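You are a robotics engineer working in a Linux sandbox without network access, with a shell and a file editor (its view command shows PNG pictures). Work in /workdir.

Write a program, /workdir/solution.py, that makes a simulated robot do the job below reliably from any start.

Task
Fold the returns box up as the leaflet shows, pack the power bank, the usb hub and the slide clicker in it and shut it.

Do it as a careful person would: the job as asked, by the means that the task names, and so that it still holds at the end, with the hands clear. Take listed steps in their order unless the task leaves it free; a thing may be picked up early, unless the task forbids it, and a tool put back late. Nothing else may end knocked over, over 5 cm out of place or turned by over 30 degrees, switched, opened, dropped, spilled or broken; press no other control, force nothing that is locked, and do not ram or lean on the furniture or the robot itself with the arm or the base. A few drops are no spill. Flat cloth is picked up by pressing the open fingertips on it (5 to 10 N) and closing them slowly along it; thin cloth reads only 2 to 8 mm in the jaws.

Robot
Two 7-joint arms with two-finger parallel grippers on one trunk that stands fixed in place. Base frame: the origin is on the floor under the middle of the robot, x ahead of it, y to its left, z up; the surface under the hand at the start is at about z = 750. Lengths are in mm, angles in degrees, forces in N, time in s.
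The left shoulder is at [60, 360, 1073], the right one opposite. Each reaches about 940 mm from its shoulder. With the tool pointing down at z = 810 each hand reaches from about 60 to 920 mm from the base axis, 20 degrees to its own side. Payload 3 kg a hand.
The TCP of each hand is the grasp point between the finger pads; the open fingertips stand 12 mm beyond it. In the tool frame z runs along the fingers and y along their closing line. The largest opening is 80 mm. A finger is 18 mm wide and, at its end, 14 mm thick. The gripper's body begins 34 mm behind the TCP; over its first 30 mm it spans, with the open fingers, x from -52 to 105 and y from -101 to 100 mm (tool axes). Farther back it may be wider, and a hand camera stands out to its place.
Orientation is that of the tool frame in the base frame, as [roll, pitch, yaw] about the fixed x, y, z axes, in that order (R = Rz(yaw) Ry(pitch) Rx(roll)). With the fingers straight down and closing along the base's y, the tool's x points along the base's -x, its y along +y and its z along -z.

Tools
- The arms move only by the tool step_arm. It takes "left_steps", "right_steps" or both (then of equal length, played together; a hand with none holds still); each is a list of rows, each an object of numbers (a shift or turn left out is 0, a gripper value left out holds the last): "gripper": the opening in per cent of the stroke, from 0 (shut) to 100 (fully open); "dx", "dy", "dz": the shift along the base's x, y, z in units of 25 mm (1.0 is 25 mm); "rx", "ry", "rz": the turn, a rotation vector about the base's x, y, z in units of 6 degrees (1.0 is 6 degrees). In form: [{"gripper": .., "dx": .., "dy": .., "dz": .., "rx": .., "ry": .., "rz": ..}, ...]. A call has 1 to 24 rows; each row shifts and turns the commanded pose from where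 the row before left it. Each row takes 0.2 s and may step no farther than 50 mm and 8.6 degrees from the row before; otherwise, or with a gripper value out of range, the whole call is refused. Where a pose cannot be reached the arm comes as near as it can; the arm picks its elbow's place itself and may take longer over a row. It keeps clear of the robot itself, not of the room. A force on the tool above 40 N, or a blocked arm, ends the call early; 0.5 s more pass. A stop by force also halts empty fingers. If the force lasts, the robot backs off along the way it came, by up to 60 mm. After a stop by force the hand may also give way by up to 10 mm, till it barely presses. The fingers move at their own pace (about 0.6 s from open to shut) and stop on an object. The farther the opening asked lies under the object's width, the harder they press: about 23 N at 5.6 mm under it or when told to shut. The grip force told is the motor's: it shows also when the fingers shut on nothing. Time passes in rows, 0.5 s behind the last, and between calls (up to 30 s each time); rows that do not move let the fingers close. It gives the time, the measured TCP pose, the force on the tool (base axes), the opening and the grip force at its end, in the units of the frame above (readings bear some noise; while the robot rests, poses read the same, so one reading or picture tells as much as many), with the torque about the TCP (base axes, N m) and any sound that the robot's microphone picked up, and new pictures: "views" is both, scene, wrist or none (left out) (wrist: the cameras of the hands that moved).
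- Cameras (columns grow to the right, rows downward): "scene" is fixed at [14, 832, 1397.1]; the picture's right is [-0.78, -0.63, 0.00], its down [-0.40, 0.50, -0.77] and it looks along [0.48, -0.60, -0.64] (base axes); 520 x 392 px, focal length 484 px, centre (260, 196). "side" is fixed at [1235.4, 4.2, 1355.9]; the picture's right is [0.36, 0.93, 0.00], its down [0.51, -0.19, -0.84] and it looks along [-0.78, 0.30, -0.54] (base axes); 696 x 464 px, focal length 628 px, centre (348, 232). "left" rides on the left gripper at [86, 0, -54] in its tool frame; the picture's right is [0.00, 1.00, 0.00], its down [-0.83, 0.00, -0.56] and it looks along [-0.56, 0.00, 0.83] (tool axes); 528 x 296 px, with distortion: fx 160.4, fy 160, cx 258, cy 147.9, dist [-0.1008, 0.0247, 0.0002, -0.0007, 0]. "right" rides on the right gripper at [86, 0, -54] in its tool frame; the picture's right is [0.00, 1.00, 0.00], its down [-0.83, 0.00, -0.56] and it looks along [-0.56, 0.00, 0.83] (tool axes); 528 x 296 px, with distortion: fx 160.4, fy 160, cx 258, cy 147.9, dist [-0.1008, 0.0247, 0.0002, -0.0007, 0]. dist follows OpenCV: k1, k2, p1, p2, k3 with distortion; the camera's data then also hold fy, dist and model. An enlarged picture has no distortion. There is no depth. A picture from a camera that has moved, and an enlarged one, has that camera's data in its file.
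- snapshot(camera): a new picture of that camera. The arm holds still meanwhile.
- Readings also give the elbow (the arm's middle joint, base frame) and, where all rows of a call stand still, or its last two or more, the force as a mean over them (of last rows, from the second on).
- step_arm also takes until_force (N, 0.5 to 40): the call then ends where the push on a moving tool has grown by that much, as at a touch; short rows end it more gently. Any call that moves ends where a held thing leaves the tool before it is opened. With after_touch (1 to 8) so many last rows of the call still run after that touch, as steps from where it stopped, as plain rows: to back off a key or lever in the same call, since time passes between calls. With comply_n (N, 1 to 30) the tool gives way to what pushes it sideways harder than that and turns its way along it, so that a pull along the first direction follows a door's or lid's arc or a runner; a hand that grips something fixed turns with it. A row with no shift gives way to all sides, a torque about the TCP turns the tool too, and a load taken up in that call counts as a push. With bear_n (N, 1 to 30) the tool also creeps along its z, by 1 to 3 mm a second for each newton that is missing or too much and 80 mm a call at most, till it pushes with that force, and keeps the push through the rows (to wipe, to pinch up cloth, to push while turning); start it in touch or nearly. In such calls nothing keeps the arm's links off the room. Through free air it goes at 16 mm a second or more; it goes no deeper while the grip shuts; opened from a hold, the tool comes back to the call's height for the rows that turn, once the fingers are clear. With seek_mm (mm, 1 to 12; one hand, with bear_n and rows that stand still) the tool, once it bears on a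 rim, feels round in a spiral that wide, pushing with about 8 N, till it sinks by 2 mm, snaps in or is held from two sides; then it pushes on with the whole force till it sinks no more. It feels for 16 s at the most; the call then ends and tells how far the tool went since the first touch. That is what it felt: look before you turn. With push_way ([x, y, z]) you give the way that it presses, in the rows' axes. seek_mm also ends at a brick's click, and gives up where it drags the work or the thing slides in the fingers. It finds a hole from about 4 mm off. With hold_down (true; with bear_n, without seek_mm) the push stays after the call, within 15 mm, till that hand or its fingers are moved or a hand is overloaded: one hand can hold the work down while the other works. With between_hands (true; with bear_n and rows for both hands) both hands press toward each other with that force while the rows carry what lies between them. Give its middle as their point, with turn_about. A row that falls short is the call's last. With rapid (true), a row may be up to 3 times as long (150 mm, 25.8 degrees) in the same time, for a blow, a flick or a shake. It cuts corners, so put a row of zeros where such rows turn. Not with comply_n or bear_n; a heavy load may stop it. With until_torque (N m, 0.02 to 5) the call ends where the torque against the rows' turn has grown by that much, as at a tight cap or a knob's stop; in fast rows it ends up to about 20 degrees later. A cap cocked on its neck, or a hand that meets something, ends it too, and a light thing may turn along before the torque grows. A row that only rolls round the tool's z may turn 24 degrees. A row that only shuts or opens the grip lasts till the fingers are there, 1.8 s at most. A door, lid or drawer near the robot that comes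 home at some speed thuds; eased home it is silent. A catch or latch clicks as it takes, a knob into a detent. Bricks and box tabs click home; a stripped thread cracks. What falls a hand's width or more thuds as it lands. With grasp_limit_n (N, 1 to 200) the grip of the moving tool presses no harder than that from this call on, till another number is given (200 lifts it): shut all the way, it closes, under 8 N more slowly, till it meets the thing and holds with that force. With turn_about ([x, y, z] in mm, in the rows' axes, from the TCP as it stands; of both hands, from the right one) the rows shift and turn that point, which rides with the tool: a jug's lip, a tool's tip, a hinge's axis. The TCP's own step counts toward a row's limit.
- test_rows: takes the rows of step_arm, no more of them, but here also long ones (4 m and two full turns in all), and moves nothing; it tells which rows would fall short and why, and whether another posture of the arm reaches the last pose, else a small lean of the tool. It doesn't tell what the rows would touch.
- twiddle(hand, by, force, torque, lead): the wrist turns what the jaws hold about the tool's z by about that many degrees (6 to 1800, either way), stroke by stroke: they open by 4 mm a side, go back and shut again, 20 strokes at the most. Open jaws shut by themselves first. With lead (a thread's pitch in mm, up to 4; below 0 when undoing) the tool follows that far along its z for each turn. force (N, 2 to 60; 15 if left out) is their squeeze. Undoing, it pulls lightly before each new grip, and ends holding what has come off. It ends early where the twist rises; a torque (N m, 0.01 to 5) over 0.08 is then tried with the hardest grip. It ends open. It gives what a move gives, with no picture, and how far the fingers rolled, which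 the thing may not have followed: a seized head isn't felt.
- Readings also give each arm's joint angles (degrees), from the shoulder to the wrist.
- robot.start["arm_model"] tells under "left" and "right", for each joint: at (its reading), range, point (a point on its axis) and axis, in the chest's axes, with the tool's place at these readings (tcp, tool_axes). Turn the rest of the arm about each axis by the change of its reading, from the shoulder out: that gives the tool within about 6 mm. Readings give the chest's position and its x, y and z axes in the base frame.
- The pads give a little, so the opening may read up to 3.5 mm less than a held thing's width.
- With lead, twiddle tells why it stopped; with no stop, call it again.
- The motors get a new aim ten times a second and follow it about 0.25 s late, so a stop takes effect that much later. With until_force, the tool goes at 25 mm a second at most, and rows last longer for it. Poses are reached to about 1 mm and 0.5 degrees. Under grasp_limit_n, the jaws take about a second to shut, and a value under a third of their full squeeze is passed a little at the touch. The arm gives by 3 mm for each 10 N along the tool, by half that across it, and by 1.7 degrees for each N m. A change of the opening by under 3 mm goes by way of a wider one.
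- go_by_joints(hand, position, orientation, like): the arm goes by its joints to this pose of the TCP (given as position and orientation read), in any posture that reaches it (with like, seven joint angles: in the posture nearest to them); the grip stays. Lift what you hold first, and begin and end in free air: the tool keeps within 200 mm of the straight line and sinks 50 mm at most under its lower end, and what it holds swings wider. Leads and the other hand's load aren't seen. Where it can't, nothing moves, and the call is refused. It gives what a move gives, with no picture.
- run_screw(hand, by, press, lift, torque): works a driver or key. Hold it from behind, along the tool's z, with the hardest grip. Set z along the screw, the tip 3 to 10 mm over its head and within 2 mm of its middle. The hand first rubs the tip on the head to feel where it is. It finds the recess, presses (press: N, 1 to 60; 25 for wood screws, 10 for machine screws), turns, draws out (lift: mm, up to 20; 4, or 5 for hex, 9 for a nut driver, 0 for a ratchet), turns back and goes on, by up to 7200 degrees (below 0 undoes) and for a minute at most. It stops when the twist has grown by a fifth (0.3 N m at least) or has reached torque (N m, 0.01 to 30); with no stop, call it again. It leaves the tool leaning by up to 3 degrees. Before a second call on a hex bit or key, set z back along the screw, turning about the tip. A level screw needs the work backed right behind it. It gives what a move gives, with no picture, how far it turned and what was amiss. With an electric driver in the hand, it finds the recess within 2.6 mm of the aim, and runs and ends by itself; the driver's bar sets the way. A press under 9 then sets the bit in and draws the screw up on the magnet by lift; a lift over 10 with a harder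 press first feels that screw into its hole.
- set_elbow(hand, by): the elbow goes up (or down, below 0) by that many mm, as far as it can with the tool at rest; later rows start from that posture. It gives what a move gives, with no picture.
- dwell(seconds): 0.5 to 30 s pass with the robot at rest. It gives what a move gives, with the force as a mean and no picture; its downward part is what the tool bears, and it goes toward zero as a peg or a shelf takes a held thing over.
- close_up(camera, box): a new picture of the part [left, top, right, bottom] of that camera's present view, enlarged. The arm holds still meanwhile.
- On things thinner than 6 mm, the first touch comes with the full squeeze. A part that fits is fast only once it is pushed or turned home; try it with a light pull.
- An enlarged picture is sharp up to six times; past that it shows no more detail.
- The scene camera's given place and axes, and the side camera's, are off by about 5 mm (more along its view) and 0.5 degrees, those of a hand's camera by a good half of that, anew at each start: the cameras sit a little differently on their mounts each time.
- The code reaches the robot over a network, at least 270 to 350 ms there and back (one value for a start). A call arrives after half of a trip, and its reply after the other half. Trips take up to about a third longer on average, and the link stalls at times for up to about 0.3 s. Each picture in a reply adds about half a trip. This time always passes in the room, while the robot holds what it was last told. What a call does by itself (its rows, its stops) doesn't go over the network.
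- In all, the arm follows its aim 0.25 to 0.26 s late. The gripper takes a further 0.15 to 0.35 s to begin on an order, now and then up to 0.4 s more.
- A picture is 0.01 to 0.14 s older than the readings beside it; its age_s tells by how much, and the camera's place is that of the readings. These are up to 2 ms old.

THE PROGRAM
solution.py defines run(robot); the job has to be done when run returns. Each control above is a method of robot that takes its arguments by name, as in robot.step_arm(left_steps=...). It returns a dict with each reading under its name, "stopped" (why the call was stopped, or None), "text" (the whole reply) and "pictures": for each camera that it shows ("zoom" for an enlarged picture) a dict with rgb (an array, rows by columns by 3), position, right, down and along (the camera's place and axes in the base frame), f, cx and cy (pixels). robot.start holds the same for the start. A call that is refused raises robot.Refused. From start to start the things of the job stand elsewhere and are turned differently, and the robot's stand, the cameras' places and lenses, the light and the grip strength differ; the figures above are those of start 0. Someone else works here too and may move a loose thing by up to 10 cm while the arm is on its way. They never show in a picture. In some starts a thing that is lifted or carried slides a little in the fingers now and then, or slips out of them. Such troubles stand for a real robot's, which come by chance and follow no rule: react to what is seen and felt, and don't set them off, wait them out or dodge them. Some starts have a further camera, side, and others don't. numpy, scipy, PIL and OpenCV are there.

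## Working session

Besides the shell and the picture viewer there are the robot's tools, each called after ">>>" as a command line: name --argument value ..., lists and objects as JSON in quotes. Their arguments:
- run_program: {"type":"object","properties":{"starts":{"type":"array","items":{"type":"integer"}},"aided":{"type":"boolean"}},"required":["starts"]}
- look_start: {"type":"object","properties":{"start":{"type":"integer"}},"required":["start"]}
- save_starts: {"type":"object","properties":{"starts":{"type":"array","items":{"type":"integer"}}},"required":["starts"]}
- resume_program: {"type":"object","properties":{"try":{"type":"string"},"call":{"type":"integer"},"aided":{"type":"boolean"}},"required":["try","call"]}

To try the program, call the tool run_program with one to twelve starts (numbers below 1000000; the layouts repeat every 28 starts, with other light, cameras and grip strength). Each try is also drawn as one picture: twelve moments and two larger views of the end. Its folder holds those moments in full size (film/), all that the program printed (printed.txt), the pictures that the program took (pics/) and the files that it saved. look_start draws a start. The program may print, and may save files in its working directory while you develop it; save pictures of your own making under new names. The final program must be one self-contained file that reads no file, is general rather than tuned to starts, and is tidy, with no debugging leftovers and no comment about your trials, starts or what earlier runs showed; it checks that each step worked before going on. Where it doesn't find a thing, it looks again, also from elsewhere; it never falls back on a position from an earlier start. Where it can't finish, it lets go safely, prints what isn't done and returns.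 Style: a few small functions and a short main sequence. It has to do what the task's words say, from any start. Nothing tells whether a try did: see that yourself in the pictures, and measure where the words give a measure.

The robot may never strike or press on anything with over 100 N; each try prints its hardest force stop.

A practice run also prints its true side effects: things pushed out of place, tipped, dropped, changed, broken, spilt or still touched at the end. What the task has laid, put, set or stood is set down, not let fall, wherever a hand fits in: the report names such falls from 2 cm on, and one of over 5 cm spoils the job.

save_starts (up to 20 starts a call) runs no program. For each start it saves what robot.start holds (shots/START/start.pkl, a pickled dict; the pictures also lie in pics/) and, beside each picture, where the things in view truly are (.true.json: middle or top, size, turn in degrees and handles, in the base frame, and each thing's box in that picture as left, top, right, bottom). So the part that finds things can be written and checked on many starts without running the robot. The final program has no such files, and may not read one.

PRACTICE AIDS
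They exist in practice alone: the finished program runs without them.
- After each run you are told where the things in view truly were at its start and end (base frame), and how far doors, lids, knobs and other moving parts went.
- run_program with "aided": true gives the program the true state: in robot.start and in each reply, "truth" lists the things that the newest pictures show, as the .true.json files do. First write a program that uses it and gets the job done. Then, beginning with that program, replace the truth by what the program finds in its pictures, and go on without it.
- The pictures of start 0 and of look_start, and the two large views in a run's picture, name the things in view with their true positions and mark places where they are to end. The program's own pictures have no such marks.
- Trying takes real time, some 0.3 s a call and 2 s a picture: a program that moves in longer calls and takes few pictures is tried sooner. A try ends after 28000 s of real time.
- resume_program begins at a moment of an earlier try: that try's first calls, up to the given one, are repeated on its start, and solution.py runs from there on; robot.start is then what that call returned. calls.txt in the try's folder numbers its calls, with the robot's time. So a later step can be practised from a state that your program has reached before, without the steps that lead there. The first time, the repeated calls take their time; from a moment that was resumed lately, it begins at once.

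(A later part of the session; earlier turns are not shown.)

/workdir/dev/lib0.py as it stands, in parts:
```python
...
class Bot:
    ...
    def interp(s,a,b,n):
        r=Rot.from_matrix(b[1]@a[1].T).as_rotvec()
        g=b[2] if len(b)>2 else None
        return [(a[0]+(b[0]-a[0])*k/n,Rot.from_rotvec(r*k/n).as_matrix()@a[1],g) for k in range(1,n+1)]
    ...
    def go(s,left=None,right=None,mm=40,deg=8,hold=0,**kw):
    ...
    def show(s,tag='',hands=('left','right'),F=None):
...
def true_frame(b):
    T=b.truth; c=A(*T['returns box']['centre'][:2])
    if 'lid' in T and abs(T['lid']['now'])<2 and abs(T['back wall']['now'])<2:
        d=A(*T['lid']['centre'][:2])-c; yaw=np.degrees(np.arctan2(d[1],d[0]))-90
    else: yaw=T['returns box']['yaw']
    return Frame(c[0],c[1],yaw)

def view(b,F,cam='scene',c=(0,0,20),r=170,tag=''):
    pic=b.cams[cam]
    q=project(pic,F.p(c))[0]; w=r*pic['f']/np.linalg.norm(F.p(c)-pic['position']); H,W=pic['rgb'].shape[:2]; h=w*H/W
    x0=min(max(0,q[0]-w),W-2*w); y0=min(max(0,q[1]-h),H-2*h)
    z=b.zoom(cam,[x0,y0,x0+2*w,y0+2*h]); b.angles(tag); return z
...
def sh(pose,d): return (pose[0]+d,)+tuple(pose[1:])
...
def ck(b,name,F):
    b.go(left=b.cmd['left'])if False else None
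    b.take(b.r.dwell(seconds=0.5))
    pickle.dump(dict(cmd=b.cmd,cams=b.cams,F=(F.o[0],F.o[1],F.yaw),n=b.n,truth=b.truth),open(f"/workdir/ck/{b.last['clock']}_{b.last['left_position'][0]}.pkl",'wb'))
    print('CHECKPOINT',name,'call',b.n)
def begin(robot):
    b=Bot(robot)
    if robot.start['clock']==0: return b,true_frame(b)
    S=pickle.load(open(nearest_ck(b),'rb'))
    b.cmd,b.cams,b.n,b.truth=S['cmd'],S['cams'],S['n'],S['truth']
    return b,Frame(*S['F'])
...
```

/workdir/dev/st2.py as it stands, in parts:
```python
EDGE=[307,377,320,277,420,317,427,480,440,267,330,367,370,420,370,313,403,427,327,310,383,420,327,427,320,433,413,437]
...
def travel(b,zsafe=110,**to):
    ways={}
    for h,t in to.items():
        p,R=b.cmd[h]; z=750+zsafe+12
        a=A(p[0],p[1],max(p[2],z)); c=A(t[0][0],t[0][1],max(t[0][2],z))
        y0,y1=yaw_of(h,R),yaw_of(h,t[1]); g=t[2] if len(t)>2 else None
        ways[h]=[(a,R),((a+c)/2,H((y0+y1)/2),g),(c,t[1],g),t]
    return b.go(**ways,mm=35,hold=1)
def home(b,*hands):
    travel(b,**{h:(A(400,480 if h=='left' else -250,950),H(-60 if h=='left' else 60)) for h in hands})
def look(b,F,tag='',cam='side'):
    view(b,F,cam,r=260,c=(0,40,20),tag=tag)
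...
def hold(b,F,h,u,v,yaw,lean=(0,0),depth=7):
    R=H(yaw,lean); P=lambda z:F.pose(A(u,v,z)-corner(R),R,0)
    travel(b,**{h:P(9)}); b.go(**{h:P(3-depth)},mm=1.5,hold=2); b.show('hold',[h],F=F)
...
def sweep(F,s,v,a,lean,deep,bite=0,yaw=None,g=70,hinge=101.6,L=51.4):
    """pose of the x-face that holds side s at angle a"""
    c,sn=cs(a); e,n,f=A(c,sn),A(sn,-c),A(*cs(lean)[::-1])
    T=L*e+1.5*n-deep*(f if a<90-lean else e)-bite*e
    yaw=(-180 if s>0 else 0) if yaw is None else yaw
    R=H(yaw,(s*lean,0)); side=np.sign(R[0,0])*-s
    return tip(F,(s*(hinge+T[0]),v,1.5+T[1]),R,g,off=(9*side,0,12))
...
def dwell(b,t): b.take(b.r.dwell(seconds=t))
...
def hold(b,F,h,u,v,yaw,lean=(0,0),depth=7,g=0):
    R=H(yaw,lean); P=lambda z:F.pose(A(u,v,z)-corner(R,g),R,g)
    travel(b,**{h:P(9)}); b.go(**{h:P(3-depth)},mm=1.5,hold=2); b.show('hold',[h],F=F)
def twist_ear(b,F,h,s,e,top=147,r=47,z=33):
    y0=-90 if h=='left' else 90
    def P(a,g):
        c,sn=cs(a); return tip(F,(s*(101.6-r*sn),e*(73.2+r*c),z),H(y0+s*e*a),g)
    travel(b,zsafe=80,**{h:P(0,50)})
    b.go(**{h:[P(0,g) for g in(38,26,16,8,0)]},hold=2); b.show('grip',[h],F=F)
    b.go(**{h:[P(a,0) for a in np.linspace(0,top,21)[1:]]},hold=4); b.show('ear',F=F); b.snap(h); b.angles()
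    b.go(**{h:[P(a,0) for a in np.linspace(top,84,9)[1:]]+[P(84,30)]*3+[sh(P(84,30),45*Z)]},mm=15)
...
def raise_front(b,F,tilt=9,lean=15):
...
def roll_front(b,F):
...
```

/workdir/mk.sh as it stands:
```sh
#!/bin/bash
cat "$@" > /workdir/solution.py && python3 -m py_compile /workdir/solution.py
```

>>> resume_program --try "033_start11" --call 69 --aided true

```text
start 11: the program ran to its end; ended at 277 s after 35 calls; force stops 4, the hardest at 52 N; side effects: none; picture: runs/034_start11/film.png
truly, at the start (base frame, mm): returns box middle [575.0, 242.0, 751.0], turned 15.0 degrees; power bank middle [444.0, -135.0, 760.0], turned 85.0 degrees; returns box inside top [575.0, 244.0, 753.0], turned 15.0 degrees; usb hub middle [739.0, -1.0, 759.0], turned -53.0 degrees; slide clicker middle [638.0, -137.0, 760.0], turned 76.0 degrees; returns box left side middle [453.0, 209.0, 751.0], turned to 0.0 degrees (shut 90.0, open 0.0); returns box left back ear middle [426.0, 307.0, 751.0], turned to 0.0 degrees (shut 90.0, open 0.0); returns box back wall middle [548.0, 341.0, 751.0], turned to -0.0 degrees (shut 90.0, open 0.0); returns box left front ear middle [480.0, 110.0, 751.0], turned to -0.0 degrees (shut 90.0, open 0.0); returns box front wall middle [602.0, 144.0, 751.0], turned to -0.0 degrees (shut 90.0, open 0.0); returns box left lid wing middle [409.0, 407.0, 751.0], turned to 0.0 degrees (shut 90.0, open 0.0); returns box wall top middle [610.0, 116.0, 751.0], turned to -0.0 degrees (shut 90.0, open 0.0); returns box lid middle [522.0, 434.0, 751.0], turned to 0.0 degrees (shut 90.0, open 0.0); returns box inner wall middle [617.0, 88.0, 751.0], turned to -0.0 degrees (shut 90.0, open 0.0); returns box right side middle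 [698.0, 276.0, 751.0], turned to 0.0 degrees (shut 90.0, open 0.0); returns box right back ear middle [671.0, 374.0, 751.0], turned to 0.0 degrees (shut 90.0, open 0.0)
truly, at the end (base frame, mm): returns box middle [490.0, 250.0, 752.0], turned 13.0 degrees; power bank middle [444.0, -135.0, 760.0], turned 85.0 degrees; returns box inside top [489.0, 252.0, 753.0], turned 13.0 degrees; usb hub middle [739.0, -1.0, 759.0], turned -53.0 degrees; slide clicker middle [638.0, -137.0, 760.0], turned 76.0 degrees; returns box lid middle [446.0, 444.0, 752.0], turned to -0.0 degrees (shut 90.0, open 0.0); returns box lid flap middle [425.0, 535.0, 752.0], turned to 0.1 degrees (shut 90.0, open 0.0); returns box left lid wing middle [331.0, 422.0, 752.0], turned to 0.1 degrees (shut 90.0, open 0.0); returns box left back ear middle [394.0, 309.0, 783.0], turned to 79.6 degrees (shut 90.0, open 0.0); returns box back wall middle [467.0, 350.0, 752.0], turned to -0.0 degrees (shut 90.0, open 0.0); returns box right lid wing middle [559.0, 473.0, 752.0], turned to 1.2 degrees (shut 90.0, open 0.0); returns box right back ear middle [552.0, 344.0, 784.0], turned to 80.3 degrees (shut 90.0, open 0.0); returns box left side middle [385.0, 226.0, 776.0], turned to 76.2 degrees (shut 90.0, open 0.0); returns box right side middle [595.0, 274.0, 776.0], turned to 74.7 degrees (shut 90.0, open 0.0); returns box left front ear middle [429.0, 156.0, 783.0], turned to 79.4 degrees (shut 90.0, open 0.0); returns box inner wall middle [512.0, 150.0, 825.0], turned to 14.6 degrees (shut 90.0, open 0.0)
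truly, parts that move: returns box left side turns from 90 (shut) to 0 (open) degrees: 0 at the start, 0 to 90.4 on the way, 76.2 at the end; returns box left back ear turns from 90 (shut) to 0 (open) degrees: 0 at the start, -1.1 to 147.4 on the way, 79.6 at the end; returns box back wall turns from 90 (shut) to 0 (open) degrees: -0 at the start, -0.8 to 8.7 on the way, -0 at the end; returns box left front ear turns from 90 (shut) to 0 (open) degrees: -0 at the start, -1.1 to 147.1 on the way, 79.4 at the end; returns box front wall turns from 90 (shut) to 0 (open) degrees: -0 at the start, -0.1 to 97.4 on the way, 91.6 at the end; returns box left lid wing turns from 90 (shut) to 0 (open) degrees: 0 at the start, 0 to 0.1 on the way, 0.1 at the end; returns box wall top turns from 90 (shut) to 0 (open) degrees: -0 at the start, -0.3 to 53.4 on the way, 53.3 at the end; returns box lid turns from 90 (shut) to 0 (open) degrees: 0 at the start, 0 to 0.7 on the way, -0 at the end
0.9} [([496.0, 201.0, 751.0], 13.0, 0)]
STOPPED stopped in row 5 (right hand): the force on the tool passed its limit at 48 N (the readings are from after the stop); the commanded pose is now the measured one []
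218 263.4 l p[  1.6 103.8  17. ] e[ 1.6 -0.6  9.1] f[-0.6  1.5  2.9] o79.6 g0.1 | r p[  4.7 -67.7  77.1] e[0. 0. 0.] f[1.3 0.5 6.5] o52.2 g0.9 
 {'wall top': 46.4, 'inner wall': 21.5, 'front wall': 97.4, 'right back ear': 80.0, 'left back ear': 79.2, 'right front ear': 125.5, 'left front ear': 124.1, 'right side': 74.2, 'left side': 74.2} [([497.0, 205.0, 751.0], 13.0, 0)]
STOPPED stopped in row 2 (right hand): the force on the tool passed its limit at 52 N (the readings are from after the stop); the commanded pose is now the measured one []
260 265.1 l p[  1.7 104.6  17.1] e[1.7 0.2 9.2] f[-0.4  1.2  1.3] o80.0 g0.0 | r p[  7.8 -61.3  75.3] e[0. 0. 0.] f[ 1.  -3.7  7.9] o43.1 g0.8 
 {'wall top': 46.4, 'inner wall': 25.1, 'front wall': 95.9, 'left back ear': 79.7, 'right back ear': 80.7, 'right front ear': 120.5, 'left front ear': 119.7, 'right side': 76.0, 'left side': 76.4} [([499.0, 212.0, 751.0], 13.0, 0)]
STOPPED stopped in row 3 (right hand): the force on the tool passed its limit at 51 N (the readings are from after the stop); the commanded pose is now the measured one []
pinch 267.0 l p[  1.3 104.3  17.1] e[ 1.3 -0.1  9.2] f[-1.   0.6  2. ] o80.0 g0.0 | r p[  6.7 -55.8  71.9] e[0. 0. 0.] f[ 0.2 -1.9  3.2] o26.9 g0.1 
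 {'wall top': 53.2, 'inner wall': 26.4, 'front wall': 92.5, 'left back ear': 81.6, 'right back ear': 82.3, 'right front ear': 109.3, 'left front ear': 107.4, 'right side': 81.1, 'left side': 81.6} [([498.0, 212.0, 751.0], 13.0, 0)]
STOPPED stopped in row 3 (right hand): the force on the tool passed its limit at 40 N (the readings are from after the stop); the commanded pose is now the measured one []
 {'wall top': 53.3, 'inner wall': 27.5, 'front wall': 91.6, 'left back ear': 85.0, 'right back ear': 86.2, 'right front ear': 103.6, 'left front ear': 104.3, 'right side': 82.0, 'left side': 81.8} [([498.0, 216.0, 751.0], 13.0, 0)]
 {'left back ear': 79.6, 'right lid wing': 1.2, 'right back ear': 80.3, 'left side': 76.2, 'right side': 74.7, 'left front ear': 79.4, 'inner wall': 14.6} [([490.0, 250.0, 752.0], 13.0, 0)]
 {'left back ear': 79.6, 'right lid wing': 1.2, 'right back ear': 80.3, 'left side': 76.2, 'right side': 74.7, 'left front ear': 79.4, 'inner wall': 14.6} [([490.0, 250.0, 752.0], 13.0, 0)]
CHECKPOINT rolled call 104
```

```bash
cd /workdir; cat > pr.sh <<'E'
#!/bin/sh
d=$(ls -d runs/* | tail -1); echo $d; sed -e "s/'//g" -e 's/left /L/g; s/right /R/g; s/front /f/g; s/back /b/g; s/\.0,/,/g; s/  */ /g' $d/printed.txt | cut -c1-${2:-220} | head -${1:-40}
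E
chmod +x pr.sh; ./pr.sh 16
```

```text
runs/034_start11
resume /workdir/ck/212.7_399.9.pkl 211.4 400.4
grip 217.6 l p[102.1 31.6 39.2] e[ 0.5 -0.9 2.5] f[ 0.2 -0.2 0.6] o2.8 g29.2 
pitched {Rside: 89.8, Rbear: 80.1, Rfear: 79.4, bwall: 8.7, Rlid wing: 1.3, Lbear: 79.3, Lside: 75.8, Lfear: 79.0} [([496, 202, 763.0], 13, 9)]
bite 226.8 l p[102.4 38.5 45.3] e[ 0.8 -0. 2.1] f[1.6 1.5 3. ] o2.8 g29.2 | r p[ 36.6 -186.8 24.5] e[1.6 0.1 3.3] f[-0.4 -3.3 0. ] o80.0 g0.2 
flat 229.2 l p[101.8 31.1 39.3] e[ 0.2 -1.4 2.6] f[0.8 2.5 3. ] o2.8 g29.1 | r p[ 36.6 -181.9 36.6] e[1.6 1.2 2.8] f[-0.1 -1.6 -0.6] o80.0 g0.2 
 {Rside: 89.5, inner wall: 8, Rbear: 80.1, wall top: 9.2, fwall: 15.7, Rfear: 79.6, Lfear: 79, Rlid wing: 1.3, Lbear: 79.3} [([496, 201, 751.0], 13, 0)]
up 235.2 l p[101.2 30.8 39. ] e[-0.4 -1.7 2.3] f[-0.6 1.3 2.7] o2.8 g29.0 | r p[ 35.6 -84.8 106.2] e[0.6 1.8 1.9] f[ 0.4 -1.8 0. ] o80.0 g0.0 
 {Rside: 89.7, inner wall: 6.1, Rbear: 80.1, wall top: 6.9, fwall: 88.1, Rfear: 89.5, Lfear: 89, Rlid wing: 1.3, Lside: 73.6, Lbear: 79.3} [([496, 201, 751.0], 13, 0)]
 {Rside: 89.8, inner wall: 1.4, Rbear: 80.1, wall top: 1.4, fwall: 44.2, Rfear: 86.5, Lfear: 79.3, Rlid wing: 1.3, Lbear: 79.3} [([496, 200, 751.0], 13, 0)]
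[496. 200. 750.] 12.715336988894776
hold 247.6 l p[ 0.5 101.7 16.8] e[ 0.5 -2.7 8.9] f[-4. -2.9 22.3] o80.0 g0.1 
CHECKPOINT raised call 85
90 256.2 l p[ 0.5 101.8 16.8] e[ 0.5 -2.6 8.9] f[-3.3 -2.1 22.2] o80.0 g0.0 | r p[ 1.4 -121.2 109.6] e[1.4 0.8 3.2] f[ 0.7 -1.2 -0.4] o59.7 g0.1 
 {inner wall: 3.3, wall top: 3.9, Rbear: 80.1, Lbear: 79.3, fwall: 87, Rfear: 88.6, Lfear: 88.5, Rside: 72.7, Lside: 72.3} [([496, 201, 752.0], 13, 0)]
130 259.4 l p[ 0.6 101.9 16.8] e[ 0.6 -2.6 8.9] f[-4.3 -2.1 21.6] o80.0 g0.1 | r p[ 1.5 -95.2 104.2] e[1.5 1.7 5.4] f[ 0.1 -1.1 4.4] o59.7 g0.1 
 {inner wall: 10.7, wall top: 12.7, fwall: 95.9, Rbear: 80.1, Lbear: 79.3, Rfear: 110.8, Lfear: 110.1, Rside: 71.8, Lside: 71.6} [([496, 201, 751.0], 13, 0)]
```

```bash
cd /workdir
cat > dev/e15.py <<'E'
def run(robot):
    b,F=begin(robot); edge=EDGE[11]
    hold(b,F,'left',50,35,-180,(0,0),g=60)
    S=lambda a,bite=0: sweep(F,-1,-10,a,min(25,max(0,25-(a-100)*.5)),14,bite,yaw=0)
    travel(b,right=S(0,-10))
    b.go(right=S(0,1),mm=2,hold=1)
    b.go(right=[S(a,max(0,2-a/15)) for a in np.arange(3,60,4)])
    for top,t in((140,0),(140,30),(140,90),(155,0),(165,0),(175,0),(175,30)):
        b.go(right=[S(a) for a in np.linspace(66,top,18)],hold=3)
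        for k in range(t//30): dwell(b,30)
        b.show(f'top{top} {t}',['right'],F=F)
        if not t: look(b,F)
        b.go(right=[S(a) for a in np.linspace(top,62,14)]); look(b,F,'   rest')
E
./mk.sh dev/lib0.py dev/st2.py dev/e15.py
```

```text
(no output)
```

>>> resume_program --try "029_start11" --call 9 --aided true

```text
start 11: the program ran to its end; ended at 235 s after 35 calls; force stops 0; side effects: returns box is still touched; returns box left side is still touched; picture: runs/035_start11/film.png
truly, at the start (base frame, mm): returns box middle [575.0, 242.0, 751.0], turned 15.0 degrees; power bank middle [444.0, -135.0, 760.0], turned 85.0 degrees; returns box inside top [575.0, 244.0, 753.0], turned 15.0 degrees; usb hub middle [739.0, -1.0, 759.0], turned -53.0 degrees; slide clicker middle [638.0, -137.0, 760.0], turned 76.0 degrees; returns box left side middle [453.0, 209.0, 751.0], turned to 0.0 degrees (shut 90.0, open 0.0); returns box left back ear middle [426.0, 307.0, 751.0], turned to 0.0 degrees (shut 90.0, open 0.0); returns box back wall middle [548.0, 341.0, 751.0], turned to -0.0 degrees (shut 90.0, open 0.0); returns box left front ear middle [480.0, 110.0, 751.0], turned to -0.0 degrees (shut 90.0, open 0.0); returns box front wall middle [602.0, 144.0, 751.0], turned to -0.0 degrees (shut 90.0, open 0.0); returns box left lid wing middle [409.0, 407.0, 751.0], turned to 0.0 degrees (shut 90.0, open 0.0); returns box wall top middle [610.0, 116.0, 751.0], turned to -0.0 degrees (shut 90.0, open 0.0); returns box lid middle [522.0, 434.0, 751.0], turned to 0.0 degrees (shut 90.0, open 0.0); returns box inner wall middle [617.0, 88.0, 751.0], turned to -0.0 degrees (shut 90.0, open 0.0); returns box right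 side middle [698.0, 276.0, 751.0], turned to 0.0 degrees (shut 90.0, open 0.0); returns box right back ear middle [671.0, 374.0, 751.0], turned to 0.0 degrees (shut 90.0, open 0.0)
truly, at the end (base frame, mm): returns box middle [500.0, 202.0, 751.0], turned 12.0 degrees; power bank middle [444.0, -135.0, 760.0], turned 85.0 degrees; returns box inside top [499.0, 204.0, 753.0], turned 12.0 degrees; usb hub middle [739.0, -1.0, 759.0], turned -53.0 degrees; slide clicker middle [638.0, -137.0, 760.0], turned 76.0 degrees; returns box left side middle [405.0, 182.0, 777.0], turned to 101.2 degrees (shut 90.0, open 0.0); returns box back wall middle [478.0, 302.0, 751.0], turned to 0.1 degrees (shut 90.0, open 0.0); returns box right side middle [624.0, 229.0, 752.0], turned to 0.1 degrees (shut 90.0, open 0.0); returns box left front ear middle [427.0, 81.0, 777.0], turned to 0.0 degrees (shut 90.0, open 0.0); returns box right back ear middle [602.0, 329.0, 752.0], turned to 0.1 degrees (shut 90.0, open 0.0); returns box left back ear middle [384.0, 281.0, 776.0], turned to 0.0 degrees (shut 90.0, open 0.0); returns box front wall middle [521.0, 102.0, 752.0], turned to 0.0 degrees (shut 90.0, open 0.0); returns box right front ear middle [646.0, 129.0, 752.0], turned to -0.0 degrees (shut 90.0, open 0.0); returns box wall top middle [528.0, 74.0, 752.0], turned to -0.1 degrees (shut 90.0, open 0.0); returns box lid middle [457.0, 397.0, 752.0], turned to -0.1 degrees (shut 90.0, open 0.0); returns box right lid wing middle [570.0, 425.0, 752.0], turned to 0.1 degrees (shut 90.0, open 0.0)
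truly, parts that move: returns box left side turns from 90 (shut) to 0 (open) degrees: 0 at the start, 0 to 102.5 on the way, 101.2 at the end; returns box left back ear turns from 90 (shut) to 0 (open) degrees: 0 at the start, 0 to 0 on the way, 0 at the end; returns box back wall turns from 90 (shut) to 0 (open) degrees: -0 at the start, -0 to 0.1 on the way, 0.1 at the end; returns box left front ear turns from 90 (shut) to 0 (open) degrees: -0 at the start, -0 to -0 on the way, 0 at the end; returns box front wall turns from 90 (shut) to 0 (open) degrees: -0 at the start, -0 to -0 on the way, 0 at the end; returns box left lid wing turns from 90 (shut) to 0 (open) degrees: 0 at the start, 0 to 0.1 on the way, 0.1 at the end; returns box wall top turns from 90 (shut) to 0 (open) degrees: -0 at the start, -0.1 to -0 on the way, -0.1 at the end; returns box lid turns from 90 (shut) to 0 (open) degrees: 0 at the start, -0.1 to 0 on the way, -0.1 at the end
00.6} [([499.0, 202.0, 751.0], 12.0, 0)]
STOPPED None ['right hand out of reach, approached as far as the arm can: row 10 (row 10: the arm would meet the other arm; short by 3.0 mm and 3.0 degrees)']
top155 0 188.4 r p[-105.7   -9.3   45.4] e[0. 0. 0.] f[-3.3  0.7  0.6] o69.6 g0.1 ['right hand out of reach, approached as far as the arm can: row 10 (row 10: the arm would meet the other arm; short by 3.0 mm and 3.0 degrees)']
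 {'left side': 100.2} [([499.0, 202.0, 751.0], 12.0, 0)]
STOPPED None ['right hand out of reach, approached as far as the arm can: row 1 (row 1: the arm would meet the other arm; short by 10.0 mm and 7.0 degrees)']
   rest {'left side': 100.2} [([499.0, 202.0, 751.0], 12.0, 0)]
STOPPED None ['right hand out of reach, approached as far as the arm can: row 9 (row 9: the arm would meet the other arm; short by 4.0 mm and 3.0 degrees)']
top165 0 193.2 r p[-106.1   -8.7   45.6] e[0. 0. 0.] f[-2.1 -0.9  0.4] o69.5 g0.1 ['right hand out of reach, approached as far as the arm can: row 9 (row 9: the arm would meet the other arm; short by 4.0 mm and 3.0 degrees)']
 {'left side': 100.1} [([499.0, 202.0, 751.0], 12.0, 0)]
STOPPED None ['right hand out of reach, approached as far as the arm can: row 1 (row 1: the arm would meet the other arm; short by 12.0 mm and 7.0 degrees)']
   rest {'left side': 100.1} [([499.0, 202.0, 751.0], 12.0, 0)]
STOPPED None ['right hand out of reach, approached as far as the arm can: row 8 (row 8: the arm would meet the other arm; short by 4.0 mm and 3.0 degrees)']
top175 0 197.9 r p[-104.7  -10.5   45.1] e[0. 0. 0.] f[-2.4  0.1  2. ] o69.6 g0.1 ['right hand out of reach, approached as far as the arm can: row 8 (row 8: the arm would meet the other arm; short by 4.0 mm and 3.0 degrees)']
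 {'left side': 102.2} [([499.0, 202.0, 751.0], 12.0, 0)]
STOPPED None ['right hand out of reach, approached as far as the arm can: row 1 (row 1: the arm would meet the other arm; short by 13.0 mm and 7.0 degrees)']
   rest {'left side': 102.0} [([499.0, 202.0, 751.0], 12.0, 0)]
STOPPED None ['right hand out of reach, approached as far as the arm can: row 8 (row 8: the arm would meet the other arm; short by 3.0 mm and 2.0 degrees)']
top175 30 233.3 r p[-105.1  -10.2   45.7] e[ 0.1 -0.   0.1] f[-2.4  0.8 -0.6] o69.6 g0.1 
STOPPED None ['right hand out of reach, approached as far as the arm can: row 1 (row 1: the arm would meet the other arm; short by 14.0 mm and 7.0 degrees)']
   rest {'left side': 101.2} [([500.0, 202.0, 751.0], 12.0, 0)]
```

```bash
cd /workdir
sed -i "s/hold(b,F,'left',50,35,-180,(0,0),g=60)/hold(b,F,'left',70,45,-90,(0,25),g=40)/" dev/e15.py; ./mk.sh dev/lib0.py dev/st2.py dev/e15.py
```

```text
(no output)
```

>>> resume_program --try "029_start11" --call 9 --aided true

```text
start 11: the program ran to its end; ended at 268 s after 35 calls; force stops 0; side effects: returns box is still touched; picture: runs/036_start11/film.png
truly, at the start (base frame, mm): returns box middle [575.0, 242.0, 751.0], turned 15.0 degrees; power bank middle [444.0, -135.0, 760.0], turned 85.0 degrees; returns box inside top [575.0, 244.0, 753.0], turned 15.0 degrees; usb hub middle [739.0, -1.0, 759.0], turned -53.0 degrees; slide clicker middle [638.0, -137.0, 760.0], turned 76.0 degrees; returns box left side middle [453.0, 209.0, 751.0], turned to 0.0 degrees (shut 90.0, open 0.0); returns box left back ear middle [426.0, 307.0, 751.0], turned to 0.0 degrees (shut 90.0, open 0.0); returns box back wall middle [548.0, 341.0, 751.0], turned to -0.0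 degrees (shut 90.0, open 0.0); returns box left front ear middle [480.0, 110.0, 751.0], turned to -0.0 degrees (shut 90.0, open 0.0); returns box front wall middle [602.0, 144.0, 751.0], turned to -0.0 degrees (shut 90.0, open 0.0); returns box left lid wing middle [409.0, 407.0, 751.0], turned to 0.0 degrees (shut 90.0, open 0.0); returns box wall top middle [610.0, 116.0, 751.0], turned to -0.0 degrees (shut 90.0, open 0.0); returns box lid middle [522.0, 434.0, 751.0], turned to 0.0 degrees (shut 90.0, open 0.0); returns box inner wall middle [617.0, 88.0, 751.0], turned to -0.0 degrees (shut 90.0, open 0.0); returns box right side middle [698.0, 276.0, 751.0], turned to 0.0 degrees (shut 90.0, open 0.0); returns box right back ear middle [671.0, 374.0, 751.0], turned to 0.0 degrees (shut 90.0, open 0.0)
truly, at the end (base frame, mm): returns box middle [499.0, 204.0, 751.0], turned 12.0 degrees; power bank middle [444.0, -135.0, 760.0], turned 85.0 degrees; returns box inside top [499.0, 206.0, 753.0], turned 12.0 degrees; usb hub middle [739.0, -1.0, 759.0], turned -53.0 degrees; slide clicker middle [638.0, -137.0, 760.0], turned 76.0 degrees; returns box left side middle [402.0, 183.0, 777.0], turned to 94.1 degrees (shut 90.0, open 0.0); returns box right side middle [624.0, 231.0, 752.0], turned to 0.4 degrees (shut 90.0, open 0.0); returns box right back ear middle [602.0, 330.0, 752.0], turned to 0.1 degrees (shut 90.0, open 0.0); returns box left front ear middle [407.0, 84.0, 778.0], turned to -32.6 degrees (shut 90.0, open 0.0); returns box back wall middle [478.0, 304.0, 751.0], turned to 0.1 degrees (shut 90.0, open 0.0); returns box left back ear middle [365.0, 273.0, 778.0], turned to -38.0 degrees (shut 90.0, open 0.0); returns box right front ear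 middle [645.0, 130.0, 752.0], turned to -0.0 degrees (shut 90.0, open 0.0); returns box front wall middle [521.0, 104.0, 752.0], turned to 0.0 degrees (shut 90.0, open 0.0); returns box right lid wing middle [571.0, 426.0, 752.0], turned to 0.1 degrees (shut 90.0, open 0.0); returns box lid middle [458.0, 399.0, 752.0], turned to -0.1 degrees (shut 90.0, open 0.0); returns box wall top middle [527.0, 76.0, 752.0], turned to -0.1 degrees (shut 90.0, open 0.0)
truly, parts that move: returns box left side turns from 90 (shut) to 0 (open) degrees: 0 at the start, 0 to 157.4 on the way, 94.1 at the end; returns box left back ear turns from 90 (shut) to 0 (open) degrees: 0 at the start, -67.3 to 0 on the way, -38 at the end; returns box back wall turns from 90 (shut) to 0 (open) degrees: -0 at the start, -0 to 0.1 on the way, 0.1 at the end; returns box left front ear turns from 90 (shut) to 0 (open) degrees: -0 at the start, -59.1 to -0 on the way, -32.6 at the end; returns box front wall turns from 90 (shut) to 0 (open) degrees: -0 at the start, -0 to -0 on the way, 0 at the end; returns box left lid wing turns from 90 (shut) to 0 (open) degrees: 0 at the start, 0 to 0.1 on the way, 0.1 at the end; returns box wall top turns from 90 (shut) to 0 (open) degrees: -0 at the start, -0.1 to -0 on the way, -0.1 at the end; returns box lid turns from 90 (shut) to 0 (open) degrees: 0 at the start, -0.1 to 0 on the way, -0.1 at the end
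resume /workdir/ck/29.4_398.9.pkl 28.7 399.3
hold 35.5 l p[70.1 40.1 17.6] e[ 0.1 -1.8  6.9] f[-3.4  2.9 18. ] o39.9 g0.3 
top140 0 51.3 r p[-83.8  -9.   41.3] e[0.2 1.  3.4] f[-1.3  1.8  2.9] o70.2 g0.1 
 {'left side': 134.4, 'right side': 0.5} [([498.0, 203.0, 751.0], 12.0, 0)]
   rest {'left side': 72.8, 'right side': 0.5, 'left front ear': -0.6, 'left back ear': -0.6} [([498.0, 203.0, 751.0], 12.0, 0)]
top140 30 92.0 r p[-84.7  -9.5  40. ] e[-0.8  0.5  2.1] f[-2.8 -1.3  2.6] o69.9 g0.1 
   rest {'left side': 80.1, 'right side': 0.5, 'left front ear': -1.2, 'left back ear': -1.2} [([498.0, 203.0, 751.0], 12.0, 0)]
top140 90 193.9 r p[-83.7  -9.8  39.5] e[0.2 0.2 1.6] f[-2.1  0.1  2.6] o70.1 g0.0 
   rest {'left side': 80.8, 'left front ear': -1.2, 'left back ear': -1.2} [([498.0, 203.0, 751.0], 12.0, 0)]
top155 0 203.2 r p[-77.5 -10.   36.5] e[-0.2  0.   5.8] f[-8.8 -0.6 10.3] o70.0 g0.1 
 {'left side': 145.7, 'left front ear': -25.2, 'left back ear': -25.2} [([498.0, 203.0, 751.0], 12.0, 0)]
   rest {'left side': 84.4, 'left front ear': -9.9, 'left back ear': -9.9} [([498.0, 203.0, 751.0], 12.0, 0)]
top165 0 213.0 r p[-75.5  -9.8  31. ] e[-0.6  0.2  6.4] f[-8.7 -4.1 12.3] o70.2 g0.1 
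 {'left side': 155.5, 'left front ear': -58.7, 'left back ear': -59.6} [([499.0, 203.0, 751.0], 12.0, 0)]
   rest {'left side': 88.9, 'left front ear': -27.7, 'left back ear': -28.3} [([499.0, 203.0, 751.0], 12.0, 0)]
top175 0 222.8 r p[-73.8  -9.5  29. ] e[-0.4  0.5 10.7] f[-13.4  -6.6  22.5] o69.8 g0.1 
 {'left side': 157.2, 'left front ear': -58.8, 'left back ear': -66.1} [([499.0, 203.0, 751.0], 12.0, 0)]
   rest {'left side': 91.9, 'left front ear': -30.7, 'left back ear': -33.6} [([499.0, 203.0, 751.0], 12.0, 0)]
top175 30 263.4 r p[-73.   -8.7  29.1] e[ 0.5  1.3 10.8] f[-10.5  -6.1  23.7] o69.2 g0.1 
   rest {'left side': 94.1, 'left front ear': -32.6, 'left back ear': -38.0} [([499.0, 204.0, 751.0], 12.0, 0)]
```

```bash
cd /workdir
cat >> dev/st2.py <<'E'
def page_turn(b,F,top=42):
    hold(b,F,'left',128,40,-180,(8,0),depth=8)
    S=lambda a,bite=0,lean=25: sweep(F,-1,-10,a,lean,14,bite,hinge=-101.6,L=254.6)
    travel(b,right=S(0,-10))
    b.go(right=S(0,1),mm=2,hold=1)
    b.go(right=[S(a,2) for a in [1,2,3,4.5]+list(range(6,top+1,2))]); dwell(b,8); b.show('page',F=F)
    b.go(right=[S(a,2) for a in np.linspace(top,21,7)])
    b.go(right=[S(a,0) for a in np.linspace(19,0,8)]+[S(0,-10)],left=[sh(b.cmd['left'],z*Z) for z in(5,10,15,20,25,30,35,40,45)])
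def fold_side(b,F,h,s,v,a0,deep,lean0,top=155,yaw=0):
    lean=lambda a: np.interp(a,[a0,45,100,150],[lean0,25,25,10])
    S=lambda a,bite=0: sweep(F,s,v,a,lean(a),min(14,deep+(a-a0)/5),bite,yaw=yaw)
    travel(b,**{h:S(a0,-10)})
    b.go(**{h:S(a0,2)},mm=2,hold=1); b.show('bite',[h],F=F)
    b.go(**{h:[S(a,max(0,2-(a-a0)/15)) for a in np.arange(a0+3,90,4)]+[S(a) for a in np.linspace(92,top,14)]}); dwell(b,25); b.show('top',[h],F=F)
    b.go(**{h:[S(a) for a in np.linspace(top,72,12)]})
E
cat > dev/e16.py <<'E'
def run(robot):
    b,F=begin(robot); edge=EDGE[11]
    page_turn(b,F); look(b,F); F=true_frame(b); a0=b.truth['right side']['now']
    hold(b,F,'left',60,45,-90,(0,25),g=40)
    fold_side(b,F,'right',-1,-10,0,14,25); look(b,F); F=true_frame(b); a0=b.truth['right side']['now']
    home(b,'left')
    hold(b,F,'right',-55,-20,0,(0,-15),g=40)
    fold_side(b,F,'left',1,10,a0,8,10); look(b,F)
    home(b,'left','right'); F=true_frame(b)
    ck(b,'sides',F)
    hold(b,F,'left',20,150,-90,g=80)
    for s in(1,-1): twist_ear(b,F,'right',s,-1)
    home(b,'left','right'); look(b,F); F=true_frame(b)
    hold(b,F,'right',0,-160,90,g=80)
    for s in(1,-1): twist_ear(b,F,'left',s,1)
    home(b,'left','right'); look(b,F); F=true_frame(b)
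    ck(b,'ears',F)
    raise_front(b,F); F=true_frame(b)
    hold(b,F,'left',0,110,-90,(0,15),g=80,depth=9)
    ck(b,'raised',F)
    roll_front(b,F)
    home(b,'left','right');view(b,F,r=200);look(b,F); F=true_frame(b)
    ck(b,'rolled',F)
E
sed -i "s/b.show('ear',F=F); b.snap(h); b.angles()/b.show('ear',[h],F=F)/" dev/st2.py
./mk.sh dev/lib0.py dev/st2.py dev/e16.py
```

```text
(no output)
```

>>> resume_program --try "029_start11" --call 9 --aided true

```text
start 11: the program ran to its end; ended at 344 s after 90 calls; force stops 0; side effects: none; picture: runs/037_start11/film.png
truly, at the start (base frame, mm): returns box middle [575.0, 242.0, 751.0], turned 15.0 degrees; power bank middle [444.0, -135.0, 760.0], turned 85.0 degrees; returns box inside top [575.0, 244.0, 753.0], turned 15.0 degrees; usb hub middle [739.0, -1.0, 759.0], turned -53.0 degrees; slide clicker middle [638.0, -137.0, 760.0], turned 76.0 degrees; returns box left side middle [453.0, 209.0, 751.0], turned to 0.0 degrees (shut 90.0, open 0.0); returns box left back ear middle [426.0, 307.0, 751.0], turned to 0.0 degrees (shut 90.0, open 0.0); returns box back wall middle [548.0, 341.0, 751.0], turned to -0.0 degrees (shut 90.0, open 0.0); returns box left front ear middle [480.0, 110.0, 751.0], turned to -0.0 degrees (shut 90.0, open 0.0); returns box front wall middle [602.0, 144.0, 751.0], turned to -0.0 degrees (shut 90.0, open 0.0); returns box left lid wing middle [409.0, 407.0, 751.0], turned to 0.0 degrees (shut 90.0, open 0.0); returns box wall top middle [610.0, 116.0, 751.0], turned to -0.0 degrees (shut 90.0, open 0.0); returns box lid middle [522.0, 434.0, 751.0], turned to 0.0 degrees (shut 90.0, open 0.0); returns box inner wall middle [617.0, 88.0, 751.0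], turned to -0.0 degrees (shut 90.0, open 0.0); returns box right side middle [698.0, 276.0, 751.0], turned to 0.0 degrees (shut 90.0, open 0.0); returns box right back ear middle [671.0, 374.0, 751.0], turned to 0.0 degrees (shut 90.0, open 0.0)
truly, at the end (base frame, mm): returns box middle [504.0, 208.0, 751.0], turned 14.0 degrees; power bank middle [444.0, -135.0, 760.0], turned 85.0 degrees; usb hub middle [739.0, -1.0, 759.0], turned -53.0 degrees; slide clicker middle [638.0, -137.0, 760.0], turned 76.0 degrees; returns box lid flap middle [435.0, 491.0, 752.0], turned to 0.1 degrees (shut 90.0, open 0.0); returns box lid middle [457.0, 401.0, 752.0], turned to -0.0 degrees (shut 90.0, open 0.0); returns box left lid wing middle [343.0, 377.0, 752.0], turned to 0.2 degrees (shut 90.0, open 0.0); returns box right lid wing middle [569.0, 432.0, 752.0], turned to 1.1 degrees (shut 90.0, open 0.0); returns box left back ear middle [412.0, 267.0, 779.0], turned to 78.7 degrees (shut 90.0, open 0.0); returns box back wall middle [480.0, 307.0, 752.0], turned to 0.0 degrees (shut 90.0, open 0.0); returns box right back ear middle [559.0, 302.0, 779.0], turned to 78.1 degrees (shut 90.0, open 0.0); returns box left side middle [404.0, 183.0, 777.0], turned to 86.7 degrees (shut 90.0, open 0.0); returns box right side middle [605.0, 232.0, 777.0], turned to 84.9 degrees (shut 90.0, open 0.0); returns box left front ear middle [450.0, 116.0, 779.0], turned to 84.7 degrees (shut 90.0, open 0.0); returns box inner wall middle [525.0, 121.0, 812.0], turned to 69.6 degrees (shut 90.0, open 0.0); returns box wall top middle [529.0, 101.0, 795.0], turned to 24.0 degrees (shut 90.0, open 0.0)
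truly, parts that move: returns box left side turns from 90 (shut) to 0 (open) degrees: 0 at the start, 0 to 145 on the way, 86.7 at the end; returns box left back ear turns from 90 (shut) to 0 (open) degrees: 0 at the start, -24.7 to 148.3 on the way, 78.7 at the end; returns box back wall turns from 90 (shut) to 0 (open) degrees: -0 at the start, -1.1 to 11.9 on the way, 0 at the end; returns box left front ear turns from 90 (shut) to 0 (open) degrees: -0 at the start, -24.8 to 146.6 on the way, 84.7 at the end; returns box front wall turns from 90 (shut) to 0 (open) degrees: -0 at the start, -0 to 91.8 on the way, 86.4 at the end; returns box left lid wing turns from 90 (shut) to 0 (open) degrees: 0 at the start, 0 to 0.2 on the way, 0.2 at the end; returns box wall top turns from 90 (shut) to 0 (open) degrees: -0 at the start, -0.2 to 42.8 on the way, 24 at the end; returns box lid turns from 90 (shut) to 0 (open) degrees: 0 at the start, -0.1 to 5.1 on the way, -0 at the end
5 -0.9 22. ] o79.7 g0.1 | r p[  1.  -99.4 104.3] e[ 1.  -2.6  5.5] f[ 0.1 -2.2  4. ] o59.6 g0.1 
 {'inner wall': 12.7, 'wall top': 14.7, 'left back ear': 78.8, 'front wall': 91.8, 'right back ear': 78.2, 'left front ear': 98.6, 'right front ear': 101.6, 'left side': 79.3, 'right side': 81.6} [([504.0, 205.0, 751.0], 14.0, 0)]
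180 323.0 l p[ -3.2 101.3  16.7] e[-3.2 -3.1  8.8] f[-2.7 -2.1 22.3] o79.7 g0.1 | r p[  1.2 -77.6  74.7] e[ 1.2 -3.9  3.8] f[-1.7 -5.1  5.3] o59.1 g0.2 
 {'wall top': 42.8, 'inner wall': 39.0, 'front wall': 91.5, 'left back ear': 78.8, 'right back ear': 78.2, 'right front ear': 99.0, 'left front ear': 97.8, 'right side': 81.5, 'left side': 81.0} [([504.0, 205.0, 751.0], 14.0, 0)]
218 326.0 l p[ -3.2 101.4  16.7] e[-3.2 -3.   8.8] f[-2.7 -1.4 22.2] o79.7 g0.1 | r p[  2.6 -62.4  54.8] e[ 2.6 -0.5  7.6] f[1.5 0.3 7.8] o40.2 g0.5 
 {'wall top': 35.0, 'inner wall': 84.0, 'front wall': 90.5, 'right front ear': 92.9, 'left back ear': 78.8, 'left front ear': 92.9, 'right back ear': 78.2, 'right side': 83.0, 'left side': 83.0} [([504.0, 205.0, 751.0], 14.0, 0)]
260 329.2 l p[ -3.2 101.4  16.7] e[-3.2 -3.   8.8] f[-1.6 -1.4 21. ] o79.7 g0.0 | r p[  2.4 -67.   48.1] e[ 2.4  3.1 17.1] f[-3.9  1.2 25.1] o23.2 g24.4 
 {'wall top': 35.7, 'inner wall': 110.8, 'front wall': 89.1, 'right front ear': 89.5, 'left back ear': 78.8, 'left front ear': 89.5, 'right back ear': 78.2, 'right side': 85.2, 'left side': 85.2} [([504.0, 205.0, 751.0], 14.0, 0)]
pinch 332.1 l p[ -3.2 101.4  16.7] e[-3.2 -3.   8.8] f[-2.3 -1.6 20.9] o79.7 g0.1 | r p[  2.4 -70.9  46.9] e[ 2.4  2.2 17.3] f[-0.8  1.1 24.5] o13.6 g17.1 
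 {'wall top': 42.1, 'inner wall': 122.7, 'front wall': 90.4, 'right front ear': 89.8, 'left back ear': 78.8, 'left front ear': 89.8, 'right back ear': 78.2, 'right side': 87.0, 'left side': 87.0} [([504.0, 205.0, 751.0], 14.0, 0)]
 {'wall top': 34.6, 'inner wall': 102.8, 'front wall': 86.4, 'right front ear': 89.2, 'left back ear': 78.8, 'left front ear': 89.2, 'right back ear': 78.2, 'right side': 87.4, 'left side': 87.4} [([504.0, 205.0, 751.0], 14.0, 0)]
 {'right lid wing': 1.1, 'left back ear': 78.7, 'right back ear': 78.1, 'left side': 86.7, 'right side': 84.9, 'left front ear': 84.7, 'inner wall': 69.6} [([504.0, 208.0, 751.0], 14.0, 0)]
 {'right lid wing': 1.1, 'left back ear': 78.7, 'right back ear': 78.1, 'left side': 86.7, 'right side': 84.9, 'left front ear': 84.7, 'inner wall': 69.6} [([504.0, 208.0, 751.0], 14.0, 0)]
CHECKPOINT rolled call 99
```

```bash
cd /workdir; ./pr.sh 60 190 | grep -v -e ^hold -e ^grip -e ^ear | head -32
```

```text
runs/037_start11
resume /workdir/ck/29.4_398.9.pkl 28.7 399.3
page 57.8 l p[121.7 37.4 16. ] e[ 0.9 -2.6 7.9] f[-1.7 0.9 18. ] o0.0 g22.8 | r p[-94.1 -10.3 165.7] e[ 0.4 -0.3 1.9] f[-2.8 0.6 0.6] o69.6 g0.5 
 {Lside: 1.1, Rside: 17, Rbear: 0.7, Rlid wing: 1.4} [([505, 204, 752.0], 13, 0)]
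bite 77.5 r p[-161.5 -9.6 -4.6] e[-3.2 0.4 1. ] f[-10.4 -1. 1. ] o70.1 g0.7 
top 112.3 r p[-78.6 -8.7 33.6] e[0.6 1.3 4.7] f[-4. -0.4 8.4] o69.3 g0.1 
 {Lside: 86.5, Rside: 17, Rbear: 0.7, Lfear: -11.5, Lbear: -11.5, Rlid wing: 1.3} [([510, 205, 751.0], 13, 0)]
bite 133.6 l p[159.2 8.7 18.6] e[ 0.3 -1.3 1.7] f[ 6.7 -0.7 1.2] o70.1 g0.1 
top 169.0 l p[80.9 6.4 36.6] e[ 1.6 -3.6 7.7] f[ 9. 2.6 15.9] o70.1 g0.0 
 {Rside: 84.7, Lside: 86.5, Rbear: -5.5, Lbear: -11.4, Rfear: -5.5, Lfear: -11.4} [([508, 206, 751.0], 13, 0)]
CHECKPOINT sides call 39
 {Lbear: -11.4, Rlid wing: 1.2, Rbear: -5.5, Lside: 86.8, Rside: 85, Lfear: 78.2} [([510, 205, 752.0], 13, 0)]
 {Rlid wing: 1.2, Lbear: 79, Rbear: 78.4, Lside: 87.1, Rside: 85.2, Lfear: 78.0} [([508, 204, 752.0], 14, 0)]
CHECKPOINT ears call 64
pitched {Rside: 89.9, Rbear: 78.2, Rfear: 78.6, bwall: 6.6, Rlid wing: 1.2, Lbear: 78.9, lid: 2.2, Lside: 86.9, Lfear: 78.0} [([504, 206, 765.0], 14, 9)]
bite 286.7 l p[97.8 36.8 44.9] e[-3.8 -1.7 1.7] f[-0.6 -0.2 0.9] o2.7 g28.9 | r p[ 37.2 -189.9 24.7] e[ 2.2 -3. 3.5] f[-0.4 -0.6 0.4] o80.2 g0.1 
flat 289.1 l p[98.2 30.9 38.9] e[-3.4 -1.6 2.2] f[1.1 1.3 0.8] o2.7 g29.4 | r p[ 35.8 -186. 36.9] e[ 0.8 -2.8 3.1] f[-0.1 -1.1 -0.9] o80.2 g0.1 
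 {Rside: 90, inner wall: 5.4, Rbear: 78.2, wall top: 6.2, fwall: 11.7, Rfear: 78.7, bwall: -0.5, Lfear: 78, Rlid wing: 1.2, Lbear: 78.8} [([504, 205, 754.0], 13, 0)]
up 295.2 l p[98.2 31. 38.7] e[-3.4 -1.5 2. ] f[-0.4 1.1 -0.2] o2.7 g28.6 | r p[ 36.6 -90. 107.1] e[ 1.6 -3.5 2.8] f[-0. -1.8 -0.1] o80.2 g0.1 
 {Rside: 89.3, inner wall: 6.2, Rbear: 78.2, wall top: 7.1, Rfear: 89.1, fwall: 82.7, Lfear: 88.1, Rlid wing: 1.2, Lbear: 78.8, Lside: 81.1} [([504, 205, 753.0], 13, 1)]
 {Rside: 89.3, Rbear: 78.2, inner wall: 1.4, wall top: 1.4, Rfear: 85.8, fwall: 41.4, Lfear: 78.1, Rlid wing: 1.2, Lbear: 78.8} [([504, 205, 753.0], 14, 1)]
CHECKPOINT raised call 80
90 316.2 l p[ -3.2 101.3 16.7] e[-3.2 -3.1 8.8] f[-2.7 -2.1 22.3] o79.7 g0.0 | r p[ 0.7 -124.8 109.1] e[ 0.7 -2.8 2.7] f[-1. -1.4 1.9] o59.7 g0.1 
 {inner wall: 3.8, wall top: 4.5, Lbear: 78.8, Rbear: 78.2, fwall: 84.8, Rfear: 88.6, Lfear: 88.4, Lside: 79.3, Rside: 81.9} [([504, 205, 751.0], 14, 0)]
130 319.4 l p[ -3.2 101.3 16.7] e[-3.2 -3.1 8.8] f[-3.5 -0.9 22. ] o79.7 g0.1 | r p[ 1. -99.4 104.3] e[ 1. -2.6 5.5] f[ 0.1 -2.2 4. ] o59.6 g0.1 
 {inner wall: 12.7, wall top: 14.7, Lbear: 78.8, fwall: 91.8, Rbear: 78.2, Lfear: 98.6, Rfear: 101.6, Lside: 79.3, Rside: 81.6} [([504, 205, 751.0], 14, 0)]
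180 323.0 l p[ -3.2 101.3 16.7] e[-3.2 -3.1 8.8] f[-2.7 -2.1 22.3] o79.7 g0.1 | r p[ 1.2 -77.6 74.7] e[ 1.2 -3.9 3.8] f[-1.7 -5.1 5.3] o59.1 g0.2 
 {wall top: 42.8, inner wall: 39, fwall: 91.5, Lbear: 78.8, Rbear: 78.2, Rfear: 99, Lfear: 97.8, Rside: 81.5, Lside: 81.0} [([504, 205, 751.0], 14, 0)]
218 326.0 l p[ -3.2 101.4 16.7] e[-3.2 -3. 8.8] f[-2.7 -1.4 22.2] o79.7 g0.1 | r p[ 2.6 -62.4 54.8] e[ 2.6 -0.5 7.6] f[1.5 0.3 7.8] o40.2 g0.5 
 {wall top: 35, inner wall: 84, fwall: 90.5, Rfear: 92.9, Lbear: 78.8, Lfear: 92.9, Rbear: 78.2, Rside: 83, Lside: 83.0} [([504, 205, 751.0], 14, 0)]
260 329.2 l p[ -3.2 101.4 16.7] e[-3.2 -3. 8.8] f[-1.6 -1.4 21. ] o79.7 g0.0 | r p[ 2.4 -67. 48.1] e[ 2.4 3.1 17.1] f[-3.9 1.2 25.1] o23.2 g24.4 
 {wall top: 35.7, inner wall: 110.8, fwall: 89.1, Rfear: 89.5, Lbear: 78.8, Lfear: 89.5, Rbear: 78.2, Rside: 85.2, Lside: 85.2} [([504, 205, 751.0], 14, 0)]
```

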